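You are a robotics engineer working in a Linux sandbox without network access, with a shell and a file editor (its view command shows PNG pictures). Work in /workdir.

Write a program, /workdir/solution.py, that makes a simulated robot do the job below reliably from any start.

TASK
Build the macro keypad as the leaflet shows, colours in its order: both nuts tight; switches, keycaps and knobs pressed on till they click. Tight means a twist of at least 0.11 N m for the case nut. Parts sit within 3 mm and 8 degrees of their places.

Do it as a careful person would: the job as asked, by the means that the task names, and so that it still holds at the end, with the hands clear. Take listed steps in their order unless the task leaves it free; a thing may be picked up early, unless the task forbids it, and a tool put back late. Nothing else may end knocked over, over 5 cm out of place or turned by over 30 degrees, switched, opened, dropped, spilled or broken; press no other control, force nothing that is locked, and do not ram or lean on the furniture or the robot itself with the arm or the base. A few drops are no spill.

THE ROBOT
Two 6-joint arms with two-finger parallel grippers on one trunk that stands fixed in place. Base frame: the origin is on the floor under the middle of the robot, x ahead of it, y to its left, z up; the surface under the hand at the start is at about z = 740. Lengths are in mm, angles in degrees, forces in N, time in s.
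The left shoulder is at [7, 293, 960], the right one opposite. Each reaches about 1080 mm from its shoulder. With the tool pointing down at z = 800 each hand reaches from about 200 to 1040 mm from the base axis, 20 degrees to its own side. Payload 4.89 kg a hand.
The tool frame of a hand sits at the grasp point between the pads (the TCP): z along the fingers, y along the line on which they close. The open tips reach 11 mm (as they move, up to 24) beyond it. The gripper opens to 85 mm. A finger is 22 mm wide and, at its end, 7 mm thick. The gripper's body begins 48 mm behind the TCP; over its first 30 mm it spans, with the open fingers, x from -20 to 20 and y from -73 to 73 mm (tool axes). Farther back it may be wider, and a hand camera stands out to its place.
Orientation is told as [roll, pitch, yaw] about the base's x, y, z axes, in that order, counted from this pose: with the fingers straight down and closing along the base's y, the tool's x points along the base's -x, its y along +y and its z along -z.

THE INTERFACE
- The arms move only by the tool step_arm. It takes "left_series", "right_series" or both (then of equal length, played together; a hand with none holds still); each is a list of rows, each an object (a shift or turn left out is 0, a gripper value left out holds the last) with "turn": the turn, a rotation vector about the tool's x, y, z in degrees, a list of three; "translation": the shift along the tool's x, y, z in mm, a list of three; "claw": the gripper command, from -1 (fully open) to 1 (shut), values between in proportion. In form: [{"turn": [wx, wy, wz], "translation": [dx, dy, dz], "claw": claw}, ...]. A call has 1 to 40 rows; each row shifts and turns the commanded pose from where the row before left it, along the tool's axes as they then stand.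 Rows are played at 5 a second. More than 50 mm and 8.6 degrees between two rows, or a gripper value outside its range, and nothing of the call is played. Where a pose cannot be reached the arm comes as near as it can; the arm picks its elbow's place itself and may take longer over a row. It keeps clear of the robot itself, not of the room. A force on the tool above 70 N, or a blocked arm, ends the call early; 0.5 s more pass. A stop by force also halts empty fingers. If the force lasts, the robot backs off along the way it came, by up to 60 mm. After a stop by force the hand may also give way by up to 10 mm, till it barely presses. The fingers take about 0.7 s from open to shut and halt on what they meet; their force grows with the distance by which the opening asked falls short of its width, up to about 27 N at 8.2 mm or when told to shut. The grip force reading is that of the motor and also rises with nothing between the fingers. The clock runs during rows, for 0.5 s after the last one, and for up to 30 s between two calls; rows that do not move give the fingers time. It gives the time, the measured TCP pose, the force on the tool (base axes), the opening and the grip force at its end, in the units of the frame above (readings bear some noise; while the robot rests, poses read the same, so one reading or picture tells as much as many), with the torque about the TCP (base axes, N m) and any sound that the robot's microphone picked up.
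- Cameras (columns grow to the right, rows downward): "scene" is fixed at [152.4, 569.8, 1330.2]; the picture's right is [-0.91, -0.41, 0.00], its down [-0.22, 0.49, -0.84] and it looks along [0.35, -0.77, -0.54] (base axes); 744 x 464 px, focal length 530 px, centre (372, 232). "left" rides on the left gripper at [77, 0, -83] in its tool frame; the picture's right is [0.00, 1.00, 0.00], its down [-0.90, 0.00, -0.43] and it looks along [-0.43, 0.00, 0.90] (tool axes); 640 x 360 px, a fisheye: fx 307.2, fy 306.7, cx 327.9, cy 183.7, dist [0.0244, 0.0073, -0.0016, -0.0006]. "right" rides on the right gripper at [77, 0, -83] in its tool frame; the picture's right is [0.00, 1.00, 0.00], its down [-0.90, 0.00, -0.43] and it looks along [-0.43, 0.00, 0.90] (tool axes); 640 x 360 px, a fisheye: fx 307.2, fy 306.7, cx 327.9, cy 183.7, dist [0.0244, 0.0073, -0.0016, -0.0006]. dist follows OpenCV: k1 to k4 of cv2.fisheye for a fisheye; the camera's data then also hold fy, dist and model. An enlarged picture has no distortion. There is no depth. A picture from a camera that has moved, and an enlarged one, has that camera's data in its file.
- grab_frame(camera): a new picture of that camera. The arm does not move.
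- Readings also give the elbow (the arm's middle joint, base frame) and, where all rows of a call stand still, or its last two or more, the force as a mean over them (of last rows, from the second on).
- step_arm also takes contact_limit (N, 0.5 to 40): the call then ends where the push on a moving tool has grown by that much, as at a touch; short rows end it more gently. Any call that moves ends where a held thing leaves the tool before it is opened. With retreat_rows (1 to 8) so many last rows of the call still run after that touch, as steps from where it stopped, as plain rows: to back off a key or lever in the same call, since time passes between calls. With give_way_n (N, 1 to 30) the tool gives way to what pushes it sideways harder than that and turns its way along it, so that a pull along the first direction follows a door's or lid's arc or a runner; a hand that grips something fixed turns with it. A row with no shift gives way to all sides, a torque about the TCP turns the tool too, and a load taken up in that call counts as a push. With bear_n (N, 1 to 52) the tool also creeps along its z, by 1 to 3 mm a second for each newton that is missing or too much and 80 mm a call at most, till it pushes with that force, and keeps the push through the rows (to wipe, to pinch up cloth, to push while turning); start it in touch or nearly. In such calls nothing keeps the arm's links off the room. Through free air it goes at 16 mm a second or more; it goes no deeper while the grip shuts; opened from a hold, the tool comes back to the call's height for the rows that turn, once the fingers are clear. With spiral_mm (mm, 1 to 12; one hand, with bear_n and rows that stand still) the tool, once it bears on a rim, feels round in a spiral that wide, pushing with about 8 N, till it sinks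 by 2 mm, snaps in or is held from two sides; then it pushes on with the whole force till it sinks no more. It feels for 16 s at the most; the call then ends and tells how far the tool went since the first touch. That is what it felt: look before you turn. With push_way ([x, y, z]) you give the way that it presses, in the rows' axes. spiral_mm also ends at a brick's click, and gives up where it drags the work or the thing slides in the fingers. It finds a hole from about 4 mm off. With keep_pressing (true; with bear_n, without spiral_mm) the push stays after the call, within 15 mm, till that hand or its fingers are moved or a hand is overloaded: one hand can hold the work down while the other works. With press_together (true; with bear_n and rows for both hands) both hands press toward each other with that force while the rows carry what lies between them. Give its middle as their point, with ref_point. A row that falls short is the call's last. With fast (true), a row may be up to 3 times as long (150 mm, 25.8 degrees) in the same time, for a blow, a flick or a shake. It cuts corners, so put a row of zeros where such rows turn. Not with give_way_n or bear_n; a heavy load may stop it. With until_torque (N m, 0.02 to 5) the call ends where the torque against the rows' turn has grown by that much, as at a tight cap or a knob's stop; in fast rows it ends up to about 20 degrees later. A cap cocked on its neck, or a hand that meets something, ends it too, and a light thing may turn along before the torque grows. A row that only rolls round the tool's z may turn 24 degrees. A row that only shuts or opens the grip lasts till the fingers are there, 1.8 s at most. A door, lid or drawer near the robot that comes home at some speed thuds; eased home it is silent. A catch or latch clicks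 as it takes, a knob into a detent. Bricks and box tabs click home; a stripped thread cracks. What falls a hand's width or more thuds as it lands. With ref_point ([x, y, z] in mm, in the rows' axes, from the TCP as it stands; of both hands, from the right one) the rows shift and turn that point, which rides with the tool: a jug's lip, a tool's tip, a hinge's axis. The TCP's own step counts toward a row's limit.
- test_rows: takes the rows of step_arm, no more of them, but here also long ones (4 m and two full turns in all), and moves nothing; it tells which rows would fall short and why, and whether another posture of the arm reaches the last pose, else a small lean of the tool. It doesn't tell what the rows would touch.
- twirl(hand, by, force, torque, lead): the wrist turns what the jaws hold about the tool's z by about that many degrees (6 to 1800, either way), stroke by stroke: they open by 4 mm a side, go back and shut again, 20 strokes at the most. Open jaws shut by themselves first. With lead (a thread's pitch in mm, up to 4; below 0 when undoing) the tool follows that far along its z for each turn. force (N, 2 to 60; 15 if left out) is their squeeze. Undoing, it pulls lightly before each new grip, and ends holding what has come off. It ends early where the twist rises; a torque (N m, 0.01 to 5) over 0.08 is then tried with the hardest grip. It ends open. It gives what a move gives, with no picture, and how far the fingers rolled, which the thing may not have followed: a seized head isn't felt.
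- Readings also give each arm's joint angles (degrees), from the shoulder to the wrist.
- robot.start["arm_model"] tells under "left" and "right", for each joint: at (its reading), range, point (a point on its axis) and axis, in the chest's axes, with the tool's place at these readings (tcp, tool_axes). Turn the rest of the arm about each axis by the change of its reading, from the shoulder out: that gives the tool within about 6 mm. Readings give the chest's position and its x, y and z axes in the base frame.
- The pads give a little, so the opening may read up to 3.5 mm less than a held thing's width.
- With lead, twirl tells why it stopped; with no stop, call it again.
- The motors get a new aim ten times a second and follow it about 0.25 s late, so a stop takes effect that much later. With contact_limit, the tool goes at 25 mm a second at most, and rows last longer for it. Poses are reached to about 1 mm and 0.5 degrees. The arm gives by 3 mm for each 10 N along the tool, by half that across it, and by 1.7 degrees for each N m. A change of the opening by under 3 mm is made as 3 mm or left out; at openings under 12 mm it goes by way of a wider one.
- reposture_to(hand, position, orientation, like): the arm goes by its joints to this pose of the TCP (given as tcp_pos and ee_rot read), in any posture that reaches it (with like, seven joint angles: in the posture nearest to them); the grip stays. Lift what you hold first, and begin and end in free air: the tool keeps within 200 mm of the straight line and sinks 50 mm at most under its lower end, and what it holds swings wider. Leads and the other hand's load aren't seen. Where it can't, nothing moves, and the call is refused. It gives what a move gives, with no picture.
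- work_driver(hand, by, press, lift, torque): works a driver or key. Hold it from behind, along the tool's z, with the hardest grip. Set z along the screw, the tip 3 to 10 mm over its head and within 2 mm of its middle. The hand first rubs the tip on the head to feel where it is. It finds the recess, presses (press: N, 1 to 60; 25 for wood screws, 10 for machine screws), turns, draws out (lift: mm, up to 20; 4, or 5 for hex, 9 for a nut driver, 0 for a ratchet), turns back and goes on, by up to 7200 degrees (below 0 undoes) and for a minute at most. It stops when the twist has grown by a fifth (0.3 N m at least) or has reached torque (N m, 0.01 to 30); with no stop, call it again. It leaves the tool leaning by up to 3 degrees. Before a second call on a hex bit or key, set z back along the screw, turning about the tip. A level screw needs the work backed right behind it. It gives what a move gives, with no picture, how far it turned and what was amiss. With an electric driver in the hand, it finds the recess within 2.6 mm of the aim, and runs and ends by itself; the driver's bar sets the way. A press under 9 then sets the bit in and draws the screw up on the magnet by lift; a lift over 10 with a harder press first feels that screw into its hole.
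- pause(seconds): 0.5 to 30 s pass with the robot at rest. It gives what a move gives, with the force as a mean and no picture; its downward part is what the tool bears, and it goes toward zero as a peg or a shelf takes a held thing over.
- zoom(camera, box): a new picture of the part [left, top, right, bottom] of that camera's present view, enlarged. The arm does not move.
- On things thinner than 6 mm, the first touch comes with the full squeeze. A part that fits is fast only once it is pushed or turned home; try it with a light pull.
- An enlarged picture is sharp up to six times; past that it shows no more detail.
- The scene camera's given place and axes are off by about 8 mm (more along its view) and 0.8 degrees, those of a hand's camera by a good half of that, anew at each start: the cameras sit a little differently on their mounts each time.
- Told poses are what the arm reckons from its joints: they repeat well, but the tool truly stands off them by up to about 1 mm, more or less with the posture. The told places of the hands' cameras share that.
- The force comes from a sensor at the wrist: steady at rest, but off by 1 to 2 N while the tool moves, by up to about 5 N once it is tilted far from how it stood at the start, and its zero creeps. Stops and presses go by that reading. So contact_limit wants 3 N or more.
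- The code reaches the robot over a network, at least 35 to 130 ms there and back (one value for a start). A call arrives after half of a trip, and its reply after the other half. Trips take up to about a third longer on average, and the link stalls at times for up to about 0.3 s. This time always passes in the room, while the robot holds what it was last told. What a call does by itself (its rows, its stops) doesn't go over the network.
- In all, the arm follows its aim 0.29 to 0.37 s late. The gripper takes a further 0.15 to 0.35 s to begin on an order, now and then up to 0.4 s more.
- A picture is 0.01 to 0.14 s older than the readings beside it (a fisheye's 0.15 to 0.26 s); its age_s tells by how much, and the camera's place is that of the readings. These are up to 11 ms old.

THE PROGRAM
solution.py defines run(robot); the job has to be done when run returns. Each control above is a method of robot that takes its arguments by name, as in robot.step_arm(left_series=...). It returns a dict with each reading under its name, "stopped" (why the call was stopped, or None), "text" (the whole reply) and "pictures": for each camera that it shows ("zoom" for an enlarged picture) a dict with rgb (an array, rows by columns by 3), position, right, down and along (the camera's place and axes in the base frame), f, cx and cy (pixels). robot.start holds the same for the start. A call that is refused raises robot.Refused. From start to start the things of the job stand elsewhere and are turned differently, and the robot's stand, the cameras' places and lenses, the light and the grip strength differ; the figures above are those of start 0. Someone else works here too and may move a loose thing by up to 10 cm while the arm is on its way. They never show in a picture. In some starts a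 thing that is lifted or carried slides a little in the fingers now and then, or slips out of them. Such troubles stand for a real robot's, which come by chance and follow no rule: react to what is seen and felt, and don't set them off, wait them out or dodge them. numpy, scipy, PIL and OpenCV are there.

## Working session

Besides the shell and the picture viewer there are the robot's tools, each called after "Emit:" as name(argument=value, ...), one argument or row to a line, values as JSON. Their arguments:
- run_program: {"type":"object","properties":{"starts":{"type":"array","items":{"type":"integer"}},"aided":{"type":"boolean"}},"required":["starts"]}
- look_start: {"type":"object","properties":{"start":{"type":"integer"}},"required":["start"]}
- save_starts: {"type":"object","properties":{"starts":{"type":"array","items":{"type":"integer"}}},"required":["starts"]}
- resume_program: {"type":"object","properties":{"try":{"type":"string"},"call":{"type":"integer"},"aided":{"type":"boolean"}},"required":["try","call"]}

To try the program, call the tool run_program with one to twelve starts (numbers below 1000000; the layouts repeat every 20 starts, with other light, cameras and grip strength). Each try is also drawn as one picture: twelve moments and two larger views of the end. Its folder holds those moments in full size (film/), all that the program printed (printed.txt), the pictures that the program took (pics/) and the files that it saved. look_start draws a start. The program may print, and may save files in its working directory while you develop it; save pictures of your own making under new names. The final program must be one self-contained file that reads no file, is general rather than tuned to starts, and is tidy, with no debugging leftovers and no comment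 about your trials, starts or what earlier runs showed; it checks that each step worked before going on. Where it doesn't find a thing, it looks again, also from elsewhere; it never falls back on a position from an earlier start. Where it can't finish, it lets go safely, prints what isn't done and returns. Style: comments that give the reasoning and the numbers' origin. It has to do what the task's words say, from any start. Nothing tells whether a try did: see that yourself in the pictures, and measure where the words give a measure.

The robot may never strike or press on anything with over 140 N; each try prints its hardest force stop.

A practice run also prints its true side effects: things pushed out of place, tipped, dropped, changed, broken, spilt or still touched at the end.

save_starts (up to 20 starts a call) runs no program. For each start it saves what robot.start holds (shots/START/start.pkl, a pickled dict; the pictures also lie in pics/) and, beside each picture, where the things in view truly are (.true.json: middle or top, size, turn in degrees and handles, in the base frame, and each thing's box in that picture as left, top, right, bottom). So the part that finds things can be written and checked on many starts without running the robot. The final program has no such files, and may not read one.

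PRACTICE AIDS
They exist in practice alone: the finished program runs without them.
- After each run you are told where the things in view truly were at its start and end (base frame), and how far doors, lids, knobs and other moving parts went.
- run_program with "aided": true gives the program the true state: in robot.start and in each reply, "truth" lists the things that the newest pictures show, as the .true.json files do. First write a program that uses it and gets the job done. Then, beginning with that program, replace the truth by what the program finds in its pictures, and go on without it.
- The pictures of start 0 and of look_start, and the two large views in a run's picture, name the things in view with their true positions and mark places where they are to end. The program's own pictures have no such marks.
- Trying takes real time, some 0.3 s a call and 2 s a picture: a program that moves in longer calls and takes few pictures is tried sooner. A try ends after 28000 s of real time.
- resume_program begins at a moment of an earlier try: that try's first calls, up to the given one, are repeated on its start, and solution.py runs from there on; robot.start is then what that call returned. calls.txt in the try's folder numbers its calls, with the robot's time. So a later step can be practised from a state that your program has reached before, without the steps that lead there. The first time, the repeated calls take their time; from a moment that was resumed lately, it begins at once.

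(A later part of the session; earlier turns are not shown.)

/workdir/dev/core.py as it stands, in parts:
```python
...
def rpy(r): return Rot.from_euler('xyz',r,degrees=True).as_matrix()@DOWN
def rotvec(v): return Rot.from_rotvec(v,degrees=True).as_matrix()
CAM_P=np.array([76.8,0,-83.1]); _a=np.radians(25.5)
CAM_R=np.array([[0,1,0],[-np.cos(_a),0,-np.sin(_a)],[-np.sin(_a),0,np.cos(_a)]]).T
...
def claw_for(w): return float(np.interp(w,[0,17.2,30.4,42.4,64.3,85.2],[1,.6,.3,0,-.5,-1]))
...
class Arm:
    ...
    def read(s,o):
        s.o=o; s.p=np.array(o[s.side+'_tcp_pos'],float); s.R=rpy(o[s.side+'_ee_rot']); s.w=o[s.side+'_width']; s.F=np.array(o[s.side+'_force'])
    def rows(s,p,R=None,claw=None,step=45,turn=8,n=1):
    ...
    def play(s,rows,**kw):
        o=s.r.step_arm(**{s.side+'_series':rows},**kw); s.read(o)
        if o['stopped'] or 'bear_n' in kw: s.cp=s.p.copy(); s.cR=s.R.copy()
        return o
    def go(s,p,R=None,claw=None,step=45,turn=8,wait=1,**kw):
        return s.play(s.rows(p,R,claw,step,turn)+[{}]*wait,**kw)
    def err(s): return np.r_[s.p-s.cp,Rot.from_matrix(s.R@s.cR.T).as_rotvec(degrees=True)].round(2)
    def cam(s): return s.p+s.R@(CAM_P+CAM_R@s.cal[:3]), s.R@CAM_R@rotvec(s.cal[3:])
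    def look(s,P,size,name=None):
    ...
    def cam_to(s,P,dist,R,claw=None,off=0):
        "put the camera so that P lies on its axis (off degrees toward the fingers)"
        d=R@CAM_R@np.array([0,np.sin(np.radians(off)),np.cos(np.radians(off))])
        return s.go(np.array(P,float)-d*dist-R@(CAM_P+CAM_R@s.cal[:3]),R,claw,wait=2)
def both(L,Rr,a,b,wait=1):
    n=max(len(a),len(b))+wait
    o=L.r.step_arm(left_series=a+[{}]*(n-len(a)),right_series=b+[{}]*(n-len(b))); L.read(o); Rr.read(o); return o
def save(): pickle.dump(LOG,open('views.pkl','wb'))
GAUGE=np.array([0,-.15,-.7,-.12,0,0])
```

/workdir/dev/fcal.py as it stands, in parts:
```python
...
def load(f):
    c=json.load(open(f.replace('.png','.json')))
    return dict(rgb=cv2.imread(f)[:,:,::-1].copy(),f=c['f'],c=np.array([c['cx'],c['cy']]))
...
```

View /tmp/m.png

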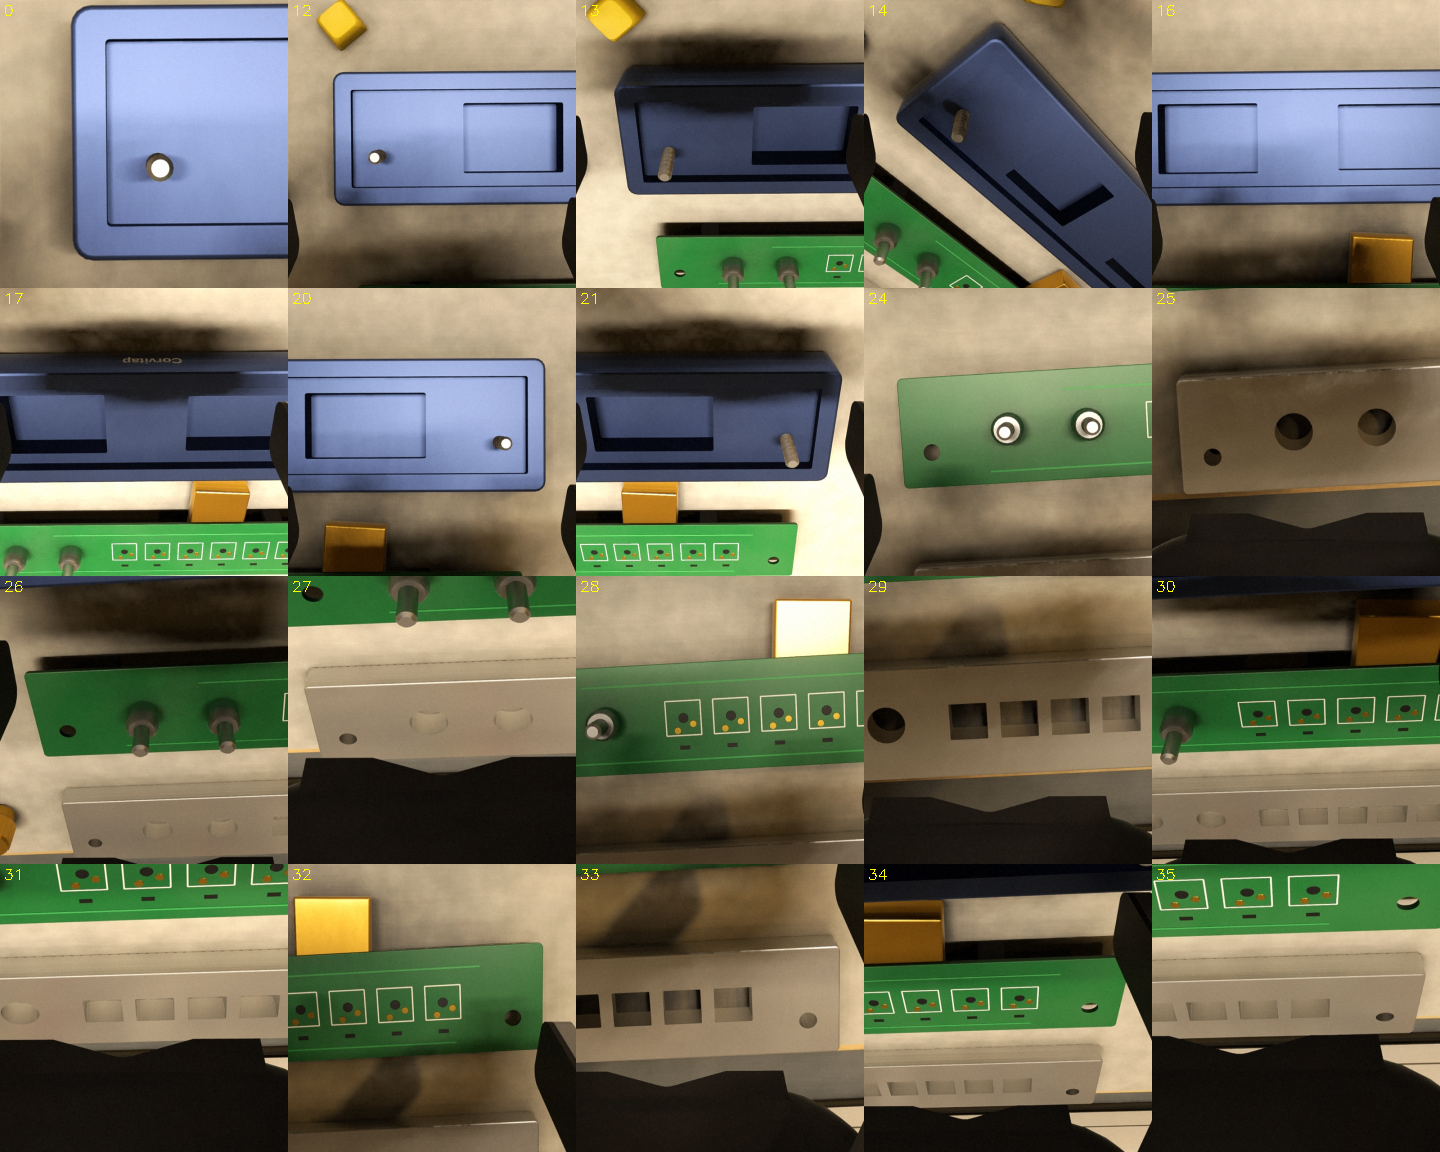

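```bash
cd /workdir
cat > dev/geo.py <<'E'
import sys; sys.path.insert(0,'dev')
from core import *
np.set_printoptions(suppress=True,precision=2,linewidth=150)
def proj(v,P): q=(P-v['p'])@v['R']; return v['c']-.5+v['f']*q[...,:2]/q[...,2:]
def hit(v,uv,z):
    d=np.concatenate([(np.asarray(uv,float)+.5-v['c'])/v['f'],np.ones(np.shape(uv)[:-1]+(1,))],-1)@v['R'].T
    return v['p']+d*((z-v['p'][2])/d[...,2:])
def posed(v,p,R): return dict(v,p=p+R@(CAM_P+CAM_R@v['cal'][:3]),R=R@CAM_R@rotvec(v['cal'][3:]))
def mont(V,idx,cols,sc,out='/tmp/m.png'):
    T=[cv2.putText(cv2.resize(V[i]['rgb'],None,fx=sc,fy=sc,interpolation=cv2.INTER_AREA),str(i),(3,15),0,.5,(255,255,0)) for i in idx]
    while len(T)%cols: T.append(T[0]*0)
    cv2.imwrite(out,np.vstack([np.hstack(T[k:k+cols]) for k in range(0,len(T),cols)])[:,:,::-1])
E
python3 - <<'E'
import sys; sys.path.insert(0,'dev')
from geo import *
V=pickle.load(open('runs/011_start3/views.pkl','rb'))
A=[]
for v in V[:12]:
    m=(v['rgb'].min(2)>235).astype(np.uint8); n,l,st,c=cv2.connectedComponentsWithStats(m); k=1+np.argmax(st[1:,4])
    A.append(np.r_[hit(v,c[k],782)[:2],hit(posed(v,v['cp'],v['cR']),c[k],782)[:2],hit(posed(v,v['tcp'],v['tR']),c[k],782)[:2],hit(dict(posed(v,v['cp'],v['cR']),R=v['R']),c[k],782)[:2],Rot.from_matrix(v['told_R']@(v['cR']@CAM_R).T).as_rotvec(degrees=True),Rot.from_matrix(v['tR']@(v['cR']).T).as_rotvec(degrees=True)])
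A=np.array(A); print(A); print(A.std(0))
S=pickle.load(open('shots/3/start.pkl','rb')); print(S['arm_model']['right']); print(S['right_joint angles'],S['right_tcp_pos'], S['chest position'],S['chest axes'])
E
```

```text
[[ 716.39 -154.21  716.37 -154.09  716.   -154.49  716.55 -153.97    0.05   -0.07    0.01   -0.     -0.1    -0.1 ]
 [ 716.05 -154.5   715.69 -153.38  715.94 -154.42  715.88 -153.32    0.02   -0.07    0.01   -0.     -0.1    -0.1 ]
 [ 716.18 -154.05  715.63 -153.81  716.14 -154.38  715.76 -153.73    0.03   -0.05    0.01   -0.     -0.1    -0.1 ]
 [ 716.2  -154.22  715.6  -153.72  715.9  -154.17  715.78 -153.63    0.03   -0.07    0.01   -0.     -0.1    -0.1 ]
 [ 716.31 -154.18  716.1  -153.88  716.14 -154.58  716.28 -153.82    0.02   -0.07    0.01   -0.     -0.1    -0.1 ]
 [ 716.29 -154.08  715.3  -153.48  715.91 -154.46  715.47 -153.36    0.05   -0.06    0.02   -0.     -0.1    -0.1 ]
 [ 716.18 -154.13  715.92 -153.86  716.14 -154.4   716.13 -153.76    0.04   -0.08    0.01   -0.     -0.1    -0.1 ]
 [ 716.15 -154.18  715.82 -153.87  715.82 -154.37  716.02 -153.75    0.04   -0.07    0.03   -0.     -0.1    -0.1 ]
 [ 716.28 -154.31  716.24 -153.76  716.02 -154.27  716.43 -153.65    0.04   -0.07    0.01   -0.     -0.1    -0.1 ]
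 [ 716.32 -154.13  715.92 -153.98  716.11 -154.3   716.02 -153.95    0.01   -0.04    0.01   -0.     -0.1    -0.1 ]
 [ 715.28 -154.32  715.2  -153.81  715.8  -154.54  715.37 -153.74    0.03   -0.07   -0.01   -0.     -0.1    -0.1 ]
 [ 716.12 -154.46  715.98 -153.71  715.89 -154.51  716.1  -153.61    0.04   -0.04    0.     -0.     -0.1    -0.1 ]]
[0.28 0.14 0.34 0.19 0.12 0.11 0.34 0.19 0.01 0.01 0.01 0.   0.   0.  ]
{'at': [-8.2, -0.89, 0.0, 104.46, 103.61, 90.02, -8.24], 'range': [[-170.0, 170.0], [-95.0, 112.0], [0.0, 0.0], [2.0, 164.0], [-66.0, 273.0], [-170.0, 170.0], [-175.0, 175.0]], 'point': [[60.0, -420.0, 0.0], [79.7, -283.4, 0.0], [79.7, -283.4, 0.0], [54.4, -412.1, 424.9], [431.6, -466.5, 333.0], [449.7, -340.7, 333.0], [548.8, -355.0, 233.0]], 'axis': [[0.0, 0.0, 1.0], [0.1426, 0.9898, 0.0], [0.0, 0.0, 0.0], [0.1426, 0.9898, 0.0], [-0.1426, -0.9898, 0.0], [-0.9898, 0.1426, -0.0007], [0.0007, -0.0004, -1.0]], 'slides': [False, False, False, False, False, False, False], 'tcp': [548.9, -355.1, 91.0], 'tool_axes': [[-1.0, -0.0008, -0.0007], [-0.0008, 1.0, -0.0004], [0.0007, -0.0004, -1.0]]}
[-8.2, -0.9, 0.0, 104.5, 103.6, 90.0, -8.2] [549.0, -354.9, 1051.0] [-0.0, -0.0, 960.0] [[1.0, 0.0004, 0.0], [-0.0004, 1.0, 0.0], [0.0, 0.0, 1.0]]
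```

```bash
cd /workdir
cat >> dev/geo.py <<'E'
def loadv(f): return [posed(v,v['tcp'],v['tR']) for v in pickle.load(open(f,'rb'))]
def tri(obs):
    A=np.zeros((3,3));b=np.zeros(3)
    for v,uv in obs:
        d=v['R']@np.r_[(np.array(uv)+.5-v['c'])/v['f'],1]; d/=np.linalg.norm(d); M=np.eye(3)-np.outer(d,d); A+=M;b+=M@v['p']
    return np.linalg.solve(A,b)
def samp(im,uv): return cv2.remap(im,uv[...,0].astype(np.float32),uv[...,1].astype(np.float32),cv2.INTER_LINEAR,borderMode=cv2.BORDER_REPLICATE)
def find(v,A,D,r,pol=None):
    if 'g' not in v: v['g']=cv2.GaussianBlur(np.sqrt(v['rgb'].astype(np.float32)),(0,0),1.)
    u=proj(v,A); t=proj(v,A+.1*D)-u; n=np.stack([t[:,1],-t[:,0]],1); n/=np.linalg.norm(n,axis=1)[:,None]
    k=np.arange(-r-1,r+1.01,.5); P=samp(v['g'],u[:,None]+n[:,None]*k[None,:,None]); d=np.linalg.norm(P[:,2:]-P[:,:-2],axis=2); k=k[1:-1]
    i=np.clip(np.argmax(d,1),1,d.shape[1]-2); j=np.arange(len(i)); a,b,c=d[j,i-1],d[j,i],d[j,i+1]
    off=k[i]+.5*np.clip((a-c)/(2*(a-2*b+c)-1e-9),-1,1); ok=(b>.12)&(b>=a)&(b>=c)&(u>5).all(1)&(u<634).all(1)
    return u+n*off[:,None],n,ok
def seg(a,b,n=12):
    a=np.array(a,float);b=np.array(b,float); t=np.linspace(.1,.9,n)[:,None]; return a+t*(b-a),np.tile((b-a)/np.linalg.norm(b-a),(n,1))
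def circ(c,r,n=16):
    t=np.arange(n)*2*np.pi/n; return np.array(c)+r*np.stack([np.cos(t),np.sin(t),0*t],1),np.stack([-np.sin(t),np.cos(t),0*t],1)
def rect(cx,cy,a,b,z,n=(30,10),eye=None,inner=True):
    out=[]
    for (p,q,nn,k) in (((a,-b),(a,b),(1,0),0),((-a,-b),(-a,b),(-1,0),0),((-a,b),(a,b),(0,1),1),((-a,-b),(a,-b),(0,-1),1)):
        A,D=seg([cx+p[0],cy+p[1],z],[cx+q[0],cy+q[1],z],n[k]); vis=np.ones(len(A),bool)
        if eye is not None: e=eye-A; vis=(e[:,:2]@np.array(nn))*(-1 if inner else 1)>.15*e[:,2]
        out.append((A,D,vis))
    return out
def gfit(V,model,g,free,rs=(8,4,2.5,2.5),per=.3):
    "model(g,eye)->[(A,D[,vis])] in the part frame; g has x,y,yaw; each view may shift a little"
    def world(g,v):
        R=rotvec([0,0,g['yaw']]); c=np.array([g['x'],g['y'],0]); M=model(g,R.T@(v['p']-c))
        return np.vstack([m[0] for m in M])@R.T+c,np.vstack([m[1] for m in M])@R.T,np.concatenate([m[2] if len(m)>2 else np.ones(len(m[0]),bool) for m in M])
    g=dict(g); sh=np.zeros((len(V),3))
    for r in rs:
        E=[]
        for v,s in zip(V,sh):
            A,D,vis=world(g,v); e,n,ok=find(v,A+s,D,r); E.append((e,n,ok&vis))
        def res(q):
            gg=dict(g,**dict(zip(free,q))); S=q[len(free):].reshape(-1,3)
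            return np.concatenate([(((proj(v,world(gg,v)[0]+s)-e)*n).sum(1))[ok] for v,s,(e,n,ok) in zip(V,S,E)]+[S.ravel()/per*.5])
        s=least_squares(res,np.r_[[g[k] for k in free],sh.ravel()],loss='cauchy',f_scale=r/5); g.update(zip(free,s.x)); sh=s.x[len(free):].reshape(-1,3)
    print({k:round(float(g[k]),2) for k in free},'med',np.median(np.abs(s.fun)).round(2),'shift',sh.std(0))
    W=[]
    for v,s in zip(V,sh):
        A,D,vis=world(g,v); im=v['rgb'].copy()
        for u in proj(v,A[vis]+s): cv2.circle(im,tuple(np.round(u).astype(int)),1,(255,0,0),-1)
        W.append(dict(rgb=im))
    return g,W
E
python3 - <<'E'
import sys; sys.path.insert(0,'dev')
from geo import *
V=loadv('runs/011_start3/views.pkl'); s=1/.45
def px(i,x,y,idx=[0,12,13,14,16,17,20,21,24,25,26,27,28,29,30,31,32,33,34,35]):
    k=idx.index(i); return V[i],((x-288*(k%5))*s,(y-288*(k//5))*s)
for nm,o in dict(stud=[px(12,374,157),px(13,664,177)],rimNear=[px(12,352,91),px(13,635,102)],rimFar=[px(12,352,187),px(13,643,181)],pock=[px(12,464,172),px(13,753,164)],pock0=[px(12,464,104),px(13,753,107)],
   stud2=[px(20,506,443),px(21,793,464)],pock2=[px(20,426,458),px(21,713,450)],pock3=[px(20,306,458),px(21,594,450)],
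   hole=[px(24,932,452),px(26,67,731)],shaft=[px(24,1004,432),px(26,140,751)],shaft2=[px(24,1092,427),px(26,227,747)],corner=[px(24,904,488),px(26,44,756)],
   phole=[px(25,1212,457),px(27,348,739)],pr=[px(25,1293,431),px(27,429,722)]).items(): print(nm,tri(o))
E
```

```text
stud [ 716.03 -154.45  781.52]
rimNear [ 686.16 -166.48  767.96]
rimFar [ 730.38 -166.91  768.46]
pock [ 724.22 -114.34  763.96]
pock0 [ 692.11 -114.68  763.29]
stud2 [715.6   61.7  781.82]
pock2 [723.26  27.1  763.51]
pock3 [722.95 -30.13 763.28]
hole [ 808.2  -154.    760.54]
shaft [ 800.33 -123.09  779.13]
shaft2 [800.42 -92.06 778.89]
corner [ 822.08 -166.15  760.18]
phole [ 887.08 -154.28  756.42]
pr [ 878.85 -123.24  756.34]
```

```bash
cd /workdir; cat > /tmp/g.py <<'E'
import sys; sys.path.insert(0,'dev')
from geo import *
V=loadv('runs/011_start3/views.pkl')
def case(g,e):
    M=rect(0,0,g['a'],g['b'],g['zt'])+rect(0,0,g['a'],g['b'],g['zf'],eye=e)
    for c,a,b in ((g['wy'],g['wa'],g['wb']),(g['by'],g['ba'],g['bb'])):
        M+=rect(0,c,a,b,g['zf'],(10,8))+rect(0,c,a,b,g['zp'],(10,8),eye=e)
    for s in (1,-1): M.append(circ([g['sx'],s*g['sy'],g['zs']],g['sr']))
    return M
g=dict(x=708.1,y=-46.3,yaw=0,a=22.3,b=120.4,zt=768,zf=763.5,zp=754,wy=45,wa=15.5,wb=28.5,by=-45,ba=16.5,bb=23.5,sx=8,sy=108,zs=781.7,sr=2.2)
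g,W=gfit(V[12:24],case,g,list(g)); 
def outer(g,e): return [m for m in rect(0,0,g['A'],g['B'],g['Z'])]
g2,W2=gfit([V[i] for i in (0,12,16,20)],outer,dict(g,A=30,B=128,Z=767),['A','B'])
def pcb(g,e):
    M=rect(0,0,g['a'],g['b'],g['z'])
    for s in (1,-1): M.append(circ([g['sx'],s*g['sy'],g['z']],g['sr']))
    for y in (g['e1'],g['e2']): M.append(circ([0,y,g['ze']],g['re']))
    return M
p=dict(x=800.2,y=-46.3,yaw=0,a=22,b=120,z=760.3,sx=8,sy=108,sr=3.2,e1=-77,e2=-46,ze=779,re=2.3)
p,W3=gfit(V[24:36:2],pcb,p,list(p))
def plate(g,e):
    M=rect(0,0,g['a'],g['b'],g['z'])
    for s in (1,-1): M.append(circ([g['sx'],s*g['sy'],g['z']],g['sr']))
    for y in (g['e1'],g['e2']): M.append(circ([0,y,g['z']],g['re']))
    for k in range(6): M+=rect(0,g['k0']+k*g['kp'],g['h'],g['h'],g['z'],(5,5))
    return M
q=dict(x=879,y=-46.3,yaw=0,a=22,b=120,z=756.2,sx=8,sy=108,sr=3.2,e1=-77,e2=-46,re=7,k0=-15,kp=19.05,h=7.1)
q,W4=gfit([V[i] for i in (25,29,33,27,31,35)],plate,q,list(q),rs=(12,6,3,2.5))
mont([W[0],W[1],W[9],W2[0],W3[0],W3[1],W4[0],W4[1],W4[2]],range(9),3,.7)
E
python3 /tmp/g.py
```

```text
{'x': 707.92, 'y': -46.27, 'yaw': 0.01, 'a': 22.64, 'b': 120.63, 'zt': 768.61, 'zf': 763.78, 'zp': 753.51, 'wy': 44.99, 'wa': 15.53, 'wb': 28.54, 'by': -45.01, 'ba': 16.52, 'bb': 23.54, 'sx': 8.03, 'sy': 108.01, 'zs': 781.48, 'sr': 2.05} med 0.17 shift [0.18 0.17 0.17]
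{'A': 31.0, 'B': 129.13} med 0.11 shift [0.25 0.37 1.3 ]
{'x': 800.38, 'y': -46.12, 'yaw': -0.01, 'a': 21.9, 'b': 119.69, 'z': 760.35, 'sx': 8.08, 'sy': 107.84, 'sr': 3.29, 'e1': -76.89, 'e2': -46.08, 'ze': 778.96, 're': 3.0} med 0.19 shift [0.14 0.2  0.51]
{'x': 878.88, 'y': -46.11, 'yaw': 0.04, 'a': 21.67, 'b': 119.8, 'z': 756.29, 'sx': 8.01, 'sy': 108.03, 'sr': 3.3, 'e1': -77.08, 'e2': -46.12, 're': 7.12, 'k0': -15.22, 'kp': 19.06, 'h': 7.06} med 0.21 shift [0.15 0.17 0.27]
```

View /tmp/m.png

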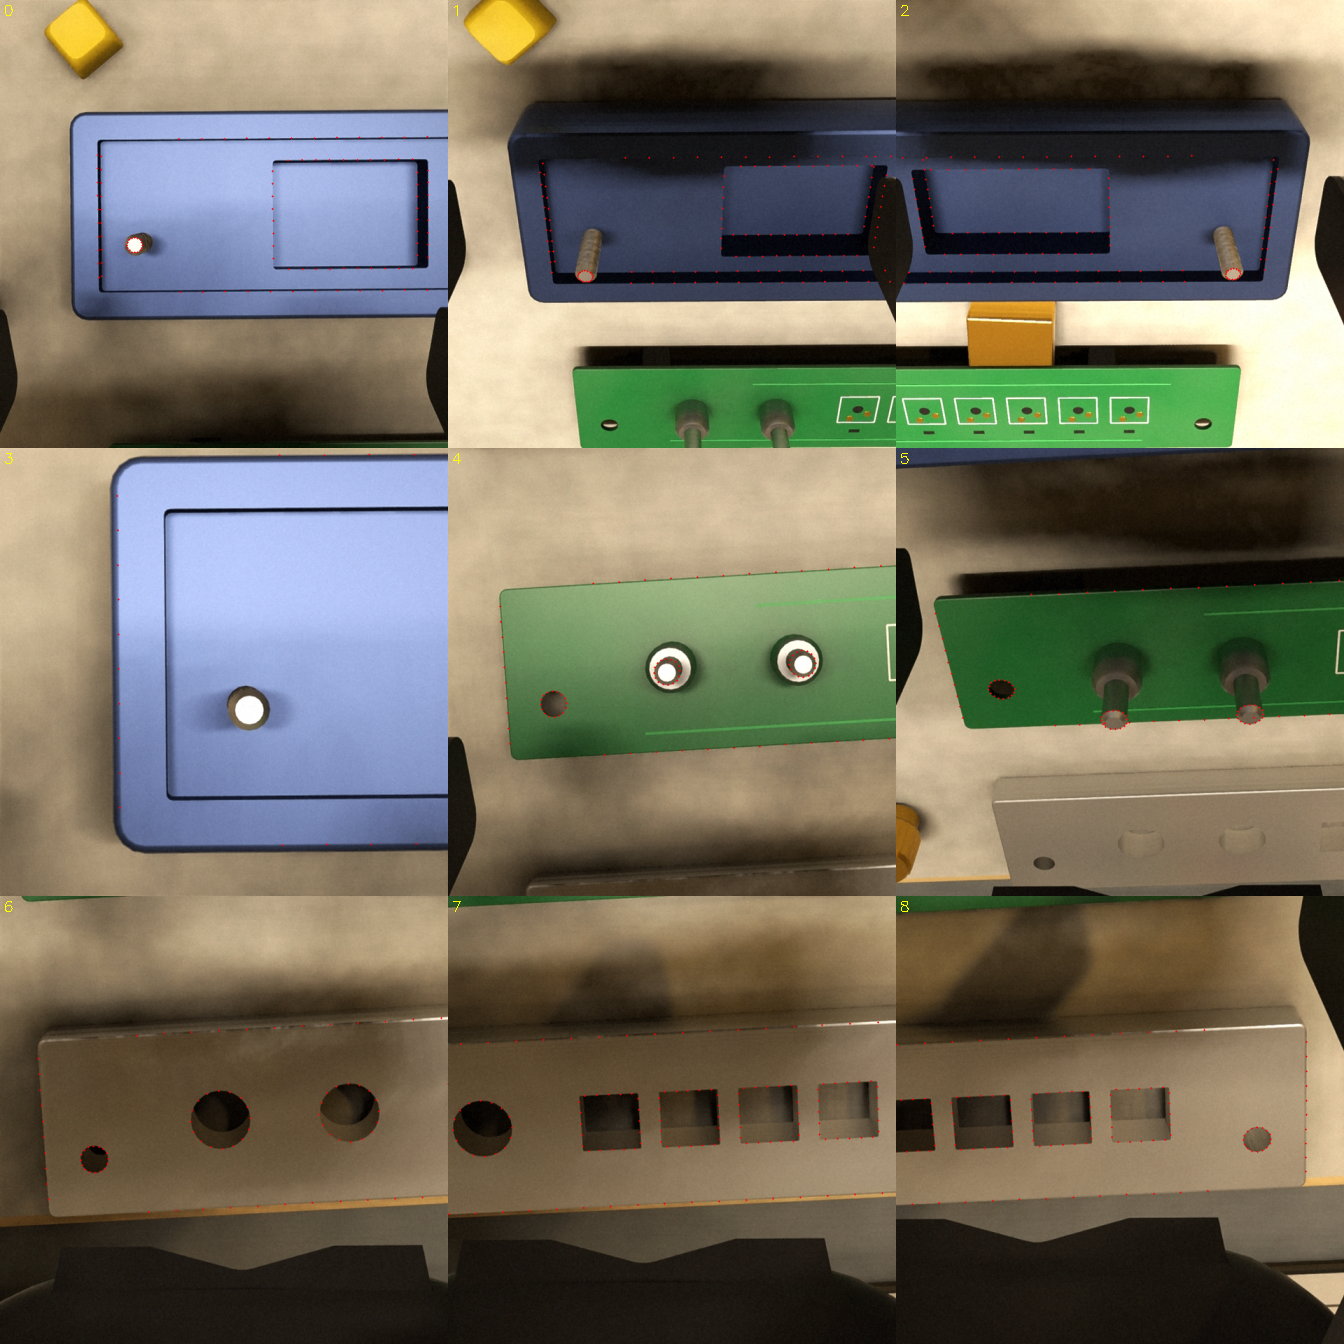

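```bash
cd /workdir
python3 - <<'E'
s=open('/workdir/dev/core.py').read()
s=s.replace("""        if o['stopped'] or 'bear_n' in kw: s.cp=s.p.copy(); s.cR=s.R.copy()
""","""        e=s.err()
        if o['stopped'] or 'bear_n' in kw or np.linalg.norm(e[:3])>2.5 or np.linalg.norm(e[3:])>1: s.cp=s.p.copy(); s.cR=s.R.copy(); s.last=e
        elif np.linalg.norm(s.F)<3: s.cp=s.cp+.4*e[:3]; s.cR=rotvec(.4*e[3:])@s.cR
""")
s=s.replace("""        return s.go(np.array(P,float)-d*dist-R@(CAM_P+CAM_R@s.cal[:3]),R,claw,wait=2)""","""        return s.hop(np.array(P,float)-d*dist-R@(CAM_P+CAM_R@s.cal[:3]),R,claw)
    def hop(s,p,R=None,claw=None,z=850):
        p=np.array(p,float); rows=[]
        if s.cp[2]<z: rows+=s.rows([s.cp[0],s.cp[1],z])
        rows+=s.rows([p[0],p[1],max(z,p[2])],R,claw)
        s.play(rows+[{}])
        if p[2]<z: s.go(p,step=30)
    def grip(s,w): return s.play([{'claw':claw_for(w)}])
    def say(s,t=''):
        o=s.o; snd=[l for l in o['text'].split('\\n') if 'sound' in l.lower() or 'heard' in l.lower()]
        print(t,o['time_s'],s.p,np.round(o[s.side+'_ee_rot'],1),'F',s.F,'T',o[s.side+'_wrist_torque'],'w',s.w,o[s.side+'_grasp_force'],o['stopped'] or '',*snd)""")
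s+="""
CAL3=dict(left=np.array([-6.59,-0.43,-6.98,0.29,0.21,0.09])+GAUGE,right=np.array([0.47,3.97,-6.14,0.05,0.03,0.32])+GAUGE)
def arms(robot,c=CAL3): return Arm(robot,'left',c['left']),Arm(robot,'right',c['right'])
"""
open('/workdir/dev/core.py','w').write(s)
E
cat > /tmp/x.py <<'E'
def run(robot):
    L,R=arms(robot)
    both(L,R,L.rows([560,300,1050],rpy([0,0,0])),R.rows([600,-200,1000],rpy([0,0,0])))
    for nm,P in (('cap',[625,-343,754]),('nut',[880,-363,756]),('knob',[766,-290,757])):
        for pit,yaw,off,d in ((15,0,-10,175),(-10,0,22,190),(-10,-40,22,190)):
            R.cam_to(P,d,rpy([0,pit,yaw]),off=off); R.look(P,50 if nm!='knob' else 80,nm)
    R.hop([800.3,-92.1,820],rpy([0,0,0]),claw_for(22)); R.look([800,-92,770],90,'enc')
    R.go([800.3,-92.1,769.5+24.4],contact_limit=5); R.say('down')
    o=R.grip(0); R.say('grip'); print(o['text'])
    R.go(R.cp+[0,0,60],step=15); R.say('up')
    for y in (-62,0,70,140): R.look(R.p+[0,y,-34],110,'hand')
    R.go([700,-330,900]); R.say()
    for y in (-62,0,70,140): R.look(R.p+[0,y,-34],110,'hand')
    L.hop([700,-1,840],rpy([0,0,0])); L.look([708,20,765],170,'case'); L.look([785,-10,755],100,'weight')
    L.hop([780,-10,830],rpy([0,0,0])); L.look([785,-10,755],100,'weight')
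    L.hop([865,227,830],rpy([0,0,-21])); L.look([870,227,755],100,'bat')
    save()
E
cat dev/core.py /tmp/x.py > solution.py
```

```text
(no output)
```

Emit:
run_program(
  starts=[3],
)

```text
start 3: the program ran to its end; ended at 59 s after 53 calls; force stops 0; side effects: mp circuit is still touched; picture: runs/012_start3/film.png
truly, at the start (base frame, mm): brass weight middle [785.0, -10.0, 753.0], turned 176.0 degrees; battery pack middle [870.0, 227.0, 753.0], turned -111.0 degrees; circuit board middle [801.0, -47.0, 769.0], turned -90.0 degrees; switch plate middle [879.0, -47.0, 752.0], turned -90.0 degrees; case nut middle [874.0, -201.0, 756.0], turned -33.0 degrees; case nut middle [880.0, -363.0, 756.0], turned -99.0 degrees; keypad switch middle [711.0, 267.0, 757.0], turned 130.0 degrees; keypad switch middle [681.0, 117.0, 757.0], turned -10.0 degrees; keypad switch middle [715.0, 117.0, 757.0], turned 141.0 degrees; keypad switch middle [625.0, 244.0, 757.0], turned -26.0 degrees; keypad switch middle [585.0, 124.0, 749.0], turned 51.0 degrees; keypad switch middle [625.0, 175.0, 757.0], turned 151.0 degrees; red blank keycap middle [619.0, -109.0, 754.0], turned -23.0 degrees; orange blank keycap middle [466.0, -267.0, 746.0], turned -131.0 degrees; yellow blank keycap middle [651.0, -175.0, 754.0], turned 130.0 degrees; green blank keycap middle [625.0, -343.0, 754.0], turned -127.0 degrees
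truly, at the end (base frame, mm): brass weight middle [785.0, -10.0, 753.0], turned 176.0 degrees; battery pack middle [870.0, 227.0, 753.0], turned -111.0 degrees; circuit board middle [701.0, -285.0, 873.0], turned -90.0 degrees; switch plate middle [879.0, -47.0, 752.0], turned -90.0 degrees; case nut middle [874.0, -201.0, 756.0], turned -33.0 degrees; case nut middle [880.0, -363.0, 756.0], turned -99.0 degrees; keypad switch middle [711.0, 267.0, 757.0], turned 130.0 degrees; keypad switch middle [681.0, 117.0, 757.0], turned -10.0 degrees; keypad switch middle [715.0, 117.0, 757.0], turned 141.0 degrees; keypad switch middle [625.0, 244.0, 757.0], turned -26.0 degrees; keypad switch middle [585.0, 124.0, 749.0], turned 51.0 degrees; keypad switch middle [625.0, 175.0, 757.0], turned 151.0 degrees; red blank keycap middle [619.0, -109.0, 754.0], turned -23.0 degrees; orange blank keycap middle [466.0, -267.0, 746.0], turned -131.0 degrees; yellow blank keycap middle [651.0, -175.0, 754.0], turned 130.0 degrees; green blank keycap middle [625.0, -343.0, 754.0], turned -127.0 degrees
down 42.2 [800.2 -92.  794.1] [-0.2 -0.1 -0.3] F [0.7 0.7 0. ] T [-0.11, 0.11, 0.01] w 22.1 0.0 
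grip 43.7 [800.2 -92.  794. ] [-0.2 -0.1 -0.3] F [ 0.7  0.8 -0.2] T [-0.12, 0.1, 0.01] w 5.5 35.5 
time_s: 43.7
left_tcp_pos: [560.0, 299.8, 1049.4]
left_ee_rot: [0.0, 0.0, 0.1]
left_force: [0.4, 0.0, -0.4]
left_mean force: [0.58, 0.09, -0.14]
left_wrist_torque: [0.0, 0.04, 0.01]
left_width: 85.1
left_grasp_force: 0.1
left_joint angles: [-1.6, 2.1, 0.0, 101.7, 103.8, 90.0, -1.5]
left_elbow: [75.9, 413.0, 1384.9]
right_tcp_pos: [800.2, -92.0, 794.0]
right_ee_rot: [-0.2, -0.1, -0.3]
right_force: [0.7, 0.8, -0.2]
right_mean force: [0.67, 0.77, -0.19]
right_wrist_torque: [-0.12, 0.1, 0.01]
right_width: 5.5
right_grasp_force: 35.5
right_joint angles: [14.4, 54.4, 0.0, 61.5, 116.0, 90.2, 14.7]
right_elbow: [392.9, -327.1, 1207.0]
right joints allow a turn about the tool's z of: [160.0, -190.0]
chest position: [-0.0, -0.0, 960.0]
chest axes: [[1.0, 0.0, 0.0], [0.0, 1.0, 0.0], [0.0, 0.0, 1.0]]
up 45.5 [800.7 -92.2 854.1] [-0.2 -0.1 -0.3] F [-0.3  0.7 -1.8] T [-0.13, -0.05, -0.02] w 5.5 35.3 
 48.0 [ 701.1 -330.8  899.2] [-0.1  0.  -0.2] F [-0.1  1.7 -1.3] T [-0.27, -0.01, 0.0] w 5.5 35.4
```

```bash
cd /workdir; python3 - <<'E'
import sys; sys.path.insert(0,'dev')
from geo import *
import glob
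V=loadv(sorted(glob.glob('runs/*/views.pkl'))[-1]); print(len(V)); mont(V,[0,1,2,3,4,5,6,7,8,9,10,11,12,13,17,18,19,20,21],5,.45)
E
```

```text
22
```

View /tmp/m.png

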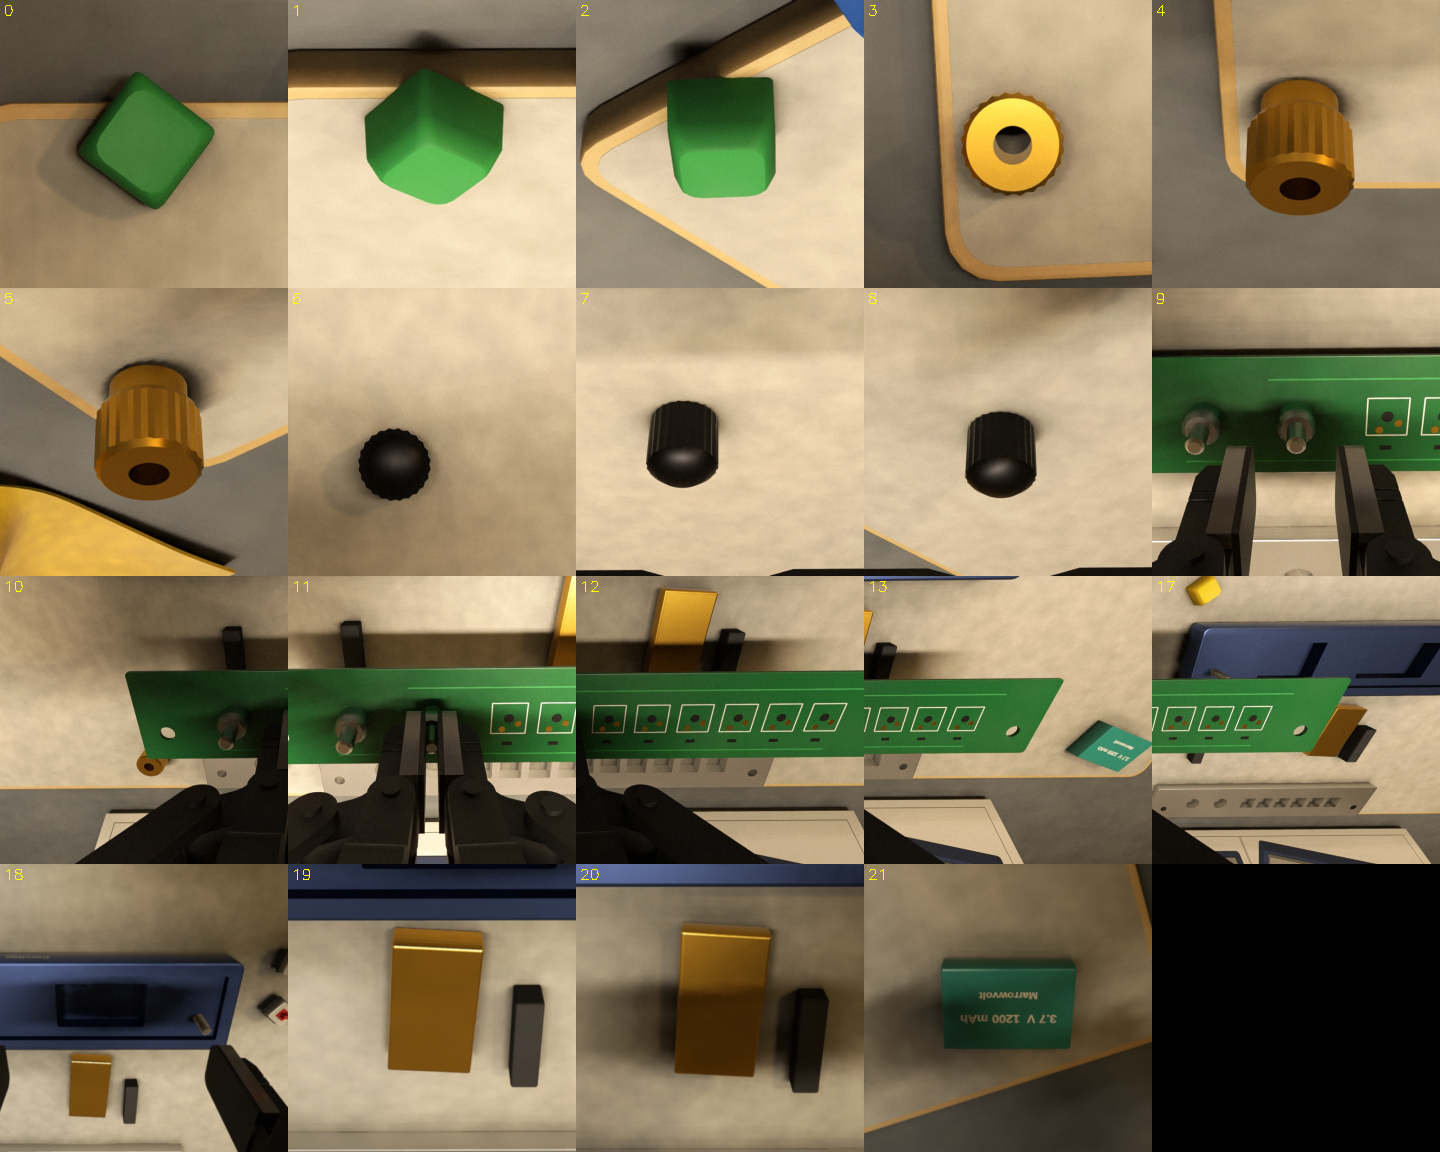

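```bash
cd /workdir
cat > dev/vis.py <<'E'
import numpy as np, cv2
from scipy.spatial import ConvexHull
from scipy.spatial.transform import Rotation as Rot
def rotvec(v): return Rot.from_rotvec(v,degrees=True).as_matrix()
def unit(v): return v/(np.linalg.norm(v,axis=-1,keepdims=True)+1e-12)
class Pose:
    def __init__(s,p=(0,0,0),R=np.eye(3)): s.p=np.array(p,float); s.R=np.array(R,float)
    def __call__(s,P): return np.asarray(P,float)@s.R.T+s.p
    def __mul__(s,o): return Pose(s(o.p),s.R@o.R)
    def inv(s): return Pose(-s.R.T@s.p,s.R.T)
    def __repr__(s): return f'{s.p.round(2)} {Rot.from_matrix(s.R).as_euler("zyx",degrees=True).round(1)}'
class View:
    def __init__(s,rgb,f,c,cam):
        s.rgb,s.f,s.c,s.cam=rgb,f,np.array(c)-.5,cam; s._t={}
    def project(s,P): q=(P-s.cam.p)@s.cam.R; return s.c+s.f*q[...,:2]/np.maximum(q[...,2:],1)
    def scale(s,P): return s.f/max(1,(P-s.cam.p)@s.cam.R[:,2])
    def tone(s,blur):
        blur=round(max(blur,1.)*2)/2
        if blur not in s._t: s._t[blur]=cv2.GaussianBlur(np.sqrt(s.rgb.astype(np.float32)+4),(0,0),blur)
        return s._t[blur]
def sample(im,uv): return cv2.remap(im,uv[...,0].astype(np.float32),uv[...,1].astype(np.float32),cv2.INTER_LINEAR,borderMode=cv2.BORDER_REPLICATE)
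def slab(a,b,r,z,at=(0,0),n=4):
    t=np.radians(np.concatenate([90*k+np.linspace(0,90,n) for k in range(4)])); k=np.repeat(np.arange(4),n)
    return np.c_[at[0]+(a-r)*np.array([1,-1,-1,1])[k]+r*np.cos(t),at[1]+(b-r)*np.array([1,1,-1,-1])[k]+r*np.sin(t),np.full(4*n,z)]
def disc(r,z,at=(0,0),n=24):
    t=np.arange(n)*2*np.pi/n; return np.c_[at[0]+r*np.cos(t),at[1]+r*np.sin(t),np.full(n,z)]
def along(loop,step):
    d=np.roll(loop,-1,0)-loop; l=np.linalg.norm(d,axis=1); s=np.r_[0,np.cumsum(l)]; n=max(8,int(s[-1]/step))
    at=(np.arange(n)+.5)*s[-1]/n; k=np.searchsorted(s,at)-1
    return loop[k]+d[k]*((at-s[k])/l[k])[:,None],unit(d[k])
def planes(V): return np.unique(ConvexHull(V).equations.round(4),axis=0)
def hidden(P,eye,pl,depth=.4):
    d=eye-P; a=P@pl[:,:3].T+pl[:,3]+.15; b=unit(d)@pl[:,:3].T; t=-a/np.where(np.abs(b)<1e-9,1e-9,b)
    return np.where(b>=0,t,1e9).min(1)-np.maximum(np.where(b<0,t,-1e9).max(1),0)>depth
class Shape:
    def __init__(s,solids,marks=(),step=1.):
        s.solids=[np.vstack(v) for v in solids]; s.planes=[planes(v) for v in s.solids]; s.step=step
        s.marks=[along(m,step) for m in marks]; s.points=np.vstack(s.solids)
    def edges(s,pose,view):
        E=[]; eye=pose.inv()(view.cam.p)
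        for V in s.solids:
            E.append(along(V[cv2.convexHull(view.project(pose(V)).astype(np.float32),returnPoints=False)[:,0]],s.step))
        E+=s.marks; P=np.vstack([e[0] for e in E]); D=np.vstack([e[1] for e in E])
        ok=~np.any([hidden(P,eye,pl) for pl in s.planes],0)
        return pose(P[ok]),D[ok]@pose.R.T
def normals(view,P,D):
    u=view.project(P); t=unit(view.project(P+.1*D)-u); return u,np.c_[t[:,1],-t[:,0]]
def snap(view,P,D,reach):
    u,n=normals(view,P,D); px=view.scale(P.mean(0)); r=max(2.,reach*px); h=max(.5,r/12); k=np.arange(-r-h,r+1.5*h,h)
    pr=sample(view.tone(max(.1*px,r/8)),u[:,None]+n[:,None]*k[:,None]); d=np.linalg.norm(pr[:,2:]-pr[:,:-2],axis=2)/(2*h); k=k[1:-1]
    peak=(d[:,1:-1]>=d[:,:-2])&(d[:,1:-1]>d[:,2:]); sc=peak*np.sqrt(d[:,1:-1])*np.exp(-.5*(k[1:-1]/r)**2*2)
    i=np.argmax(sc,1)+1; j=np.arange(len(i)); a,b,c=d[j,i-1],d[j,i],d[j,i+1]
    off=k[i]+h*np.clip((a-c)/(2*(a-2*b+c)-1e-9),-.5,.5)
    seen=(u>3).all(1)&(u<np.array(view.rgb.shape[1::-1])-4).all(1)
    return off/px,n,b*px*(sc.max(1)>0),seen
def refine(shape,pose,views,free=(1,1,1,1,1,1),reaches=(2,1.2,.7,.5)):
    prior=np.diag(1/(np.array(free)*[30,30,30,1,1,1]+1e-5)**2)
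    for reach in reaches:
        J=[];r=[];w=[]
        for v in views:
            P,D=shape.edges(pose,v); off,n,g,seen=snap(v,P,D,reach)
            q=(P-v.cam.p)@v.cam.R; m=np.c_[n,-(n*q[:,:2]).sum(1)/q[:,2]]@v.cam.R.T*(v.f/q[:,2:])/v.scale(P.mean(0))
            J.append(np.c_[m,np.cross(P-pose.p,m)][seen]); r.append(off[seen]); w.append((g/(g+.5))[seen])
        J=np.vstack(J);r=np.concatenate(r);w=np.concatenate(w); x=np.zeros(6)
        for _ in range(5):
            e=r-J@x; W=w/(1+(e/(reach/3))**2); x=np.linalg.solve(J.T@(W[:,None]*J)+prior,J.T@(W*r))
        pose=Pose(pose.p+x[:3],Rot.from_rotvec(x[3:]).as_matrix()@pose.R)
    e=r-J@x
    return pose,float(np.mean(w*np.exp(-.5*(e/.25)**2)))
def draw(shape,pose,v,im=None):
    im=v.rgb.copy() if im is None else im
    for u in v.project(shape.edges(pose,v)[0]): cv2.circle(im,tuple(np.round(u).astype(int)),1 if v.f<900 else 2,(0,255,255),-1)
    return im
E
cat > /tmp/g.py <<'E'
import sys; sys.path.insert(0,'dev')
from geo import loadv,mont,tri
from vis import *
from scipy.optimize import minimize
def views(f): return [View(v['rgb'],v['f'],v['c'],Pose(v['p'],v['R'])) for v in loadv(f)]
V=views('runs/012_start3/views.pkl'); U=views('runs/011_start3/views.pkl')
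def dims(make,g,pose,Vs,fixed=()):
    K=[k for k in g if k not in fixed]
    for rnd,step in enumerate((.5,.3,.15,.08)):
        pose,q=refine(make(g),pose,Vs,(1,1,0,0,0,1),(2,1.2,.7) if rnd==0 else (.7,.5))
        def cost(g):
            c=0;S=make(g)
            for v in Vs:
                off,n,gr,seen=snap(v,*S.edges(pose,v),max(.6,step*2.5)); c+=np.mean(gr/(gr+.5)*np.exp(-.5*(off/max(.15,step))**2))
            return c
        for rep in range(3):
          for k in K: g=max((dict(g,**{k:g[k]+d*step}) for d in (0,-1,1)),key=cost)
    print({k:round(x,2) for k,x in g.items()},pose,round(q,2)); return [dict(rgb=draw(make(g),pose,v)) for v in Vs]
cap=lambda g:Shape([[slab(g['a'],g['a'],g['r'],0),slab(g['a1'],g['a1'],g['r1'],6),slab(g['a2'],g['a2'],g['r2'],g['h'])]])
W=dims(cap,dict(a=9,r=1.2,a1=8.4,r1=2,a2=7,r2=3,h=12),Pose([625,-343,748.2],rotvec([0,0,-127])),V[0:3])
nut=lambda g:Shape([[disc(g['r0'],0),disc(g['r0'],g['z1'])],[disc(g['r'],g['z1']),disc(g['r'],g['h']-.8),disc(g['r']-.8,g['h'])]],[disc(g['rh'],g['h'])])
W+=dims(nut,dict(r0=7,z1=4,r=8.7,h=16,rh=3.2),Pose([880,-363,748.2]),V[3:6])
c=tri([(dict(p=v.cam.p,R=v.cam.R,c=v.c+.5,f=v.f),uv) for v,uv in ((V[6],(237,392)),(V[7],(237,395)),(V[8],(305,415)))]); print(c)
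knob=lambda g:Shape([[disc(g['r0'],0),disc(g['r'],g['z1']),disc(6,g['z2']),disc(2,g['h'])]])
W+=dims(knob,dict(r0=9.5,r=9.3,z1=16,z2=18,h=19),Pose([c[0],c[1],748.2]),V[6:9])
sw=lambda g:Shape([[slab(g['b'],g['b'],.4,0),slab(g['b'],g['b'],.4,g['z1'])],[slab(g['a'],g['a'],.5,g['z1']),slab(g['a'],g['a'],.5,g['z1']+1),slab(g['a2'],g['a2'],.8,g['z2'])],[slab(g['s'],g['s'],.3,g['z2']),slab(g['s'],g['s'],.3,g['h'])]])
W+=dims(sw,dict(b=6.9,z1=8,a=7.8,a2=6.5,z2=14,s=3,h=18),Pose([580,123,740.2],rotvec([0,0,53])),U[48:52])
mont(W,[0,1,3,4,6,7,9,10,11,12,2,5],4,.55)
E
time python3 /tmp/g.py
```

```text
{'a': 9.0, 'r': 1.35, 'a1': 8.98, 'r1': 1.57, 'a2': 7.0, 'r2': 1.65, 'h': 12.0} [ 625.29 -342.6   748.2 ] [-127.   -0.    0.] 0.84
{'r0': 6.65, 'z1': 3.26, 'r': 9.0, 'h': 16.08, 'rh': 3.35} [ 880.57 -362.32  748.2 ] [ 3.4 -0.  -0. ] 0.75
[ 775.04 -300.18  762.32]
{'r0': 9.74, 'r': 9.8, 'z1': 14.34, 'z2': 17.13, 'h': 19.76} [ 775.03 -300.36  748.2 ] [12.4  0.  -0. ] 0.73
{'b': 6.63, 'z1': 8.2, 'a': 7.0, 'a2': 7.0, 'z2': 14.3, 's': 3.5, 'h': 16.8} [580.57 123.44 740.2 ] [52.6  0.  -0. ] 0.68
real	0m2.851s
user	0m2.715s
sys	0m0.260s
```

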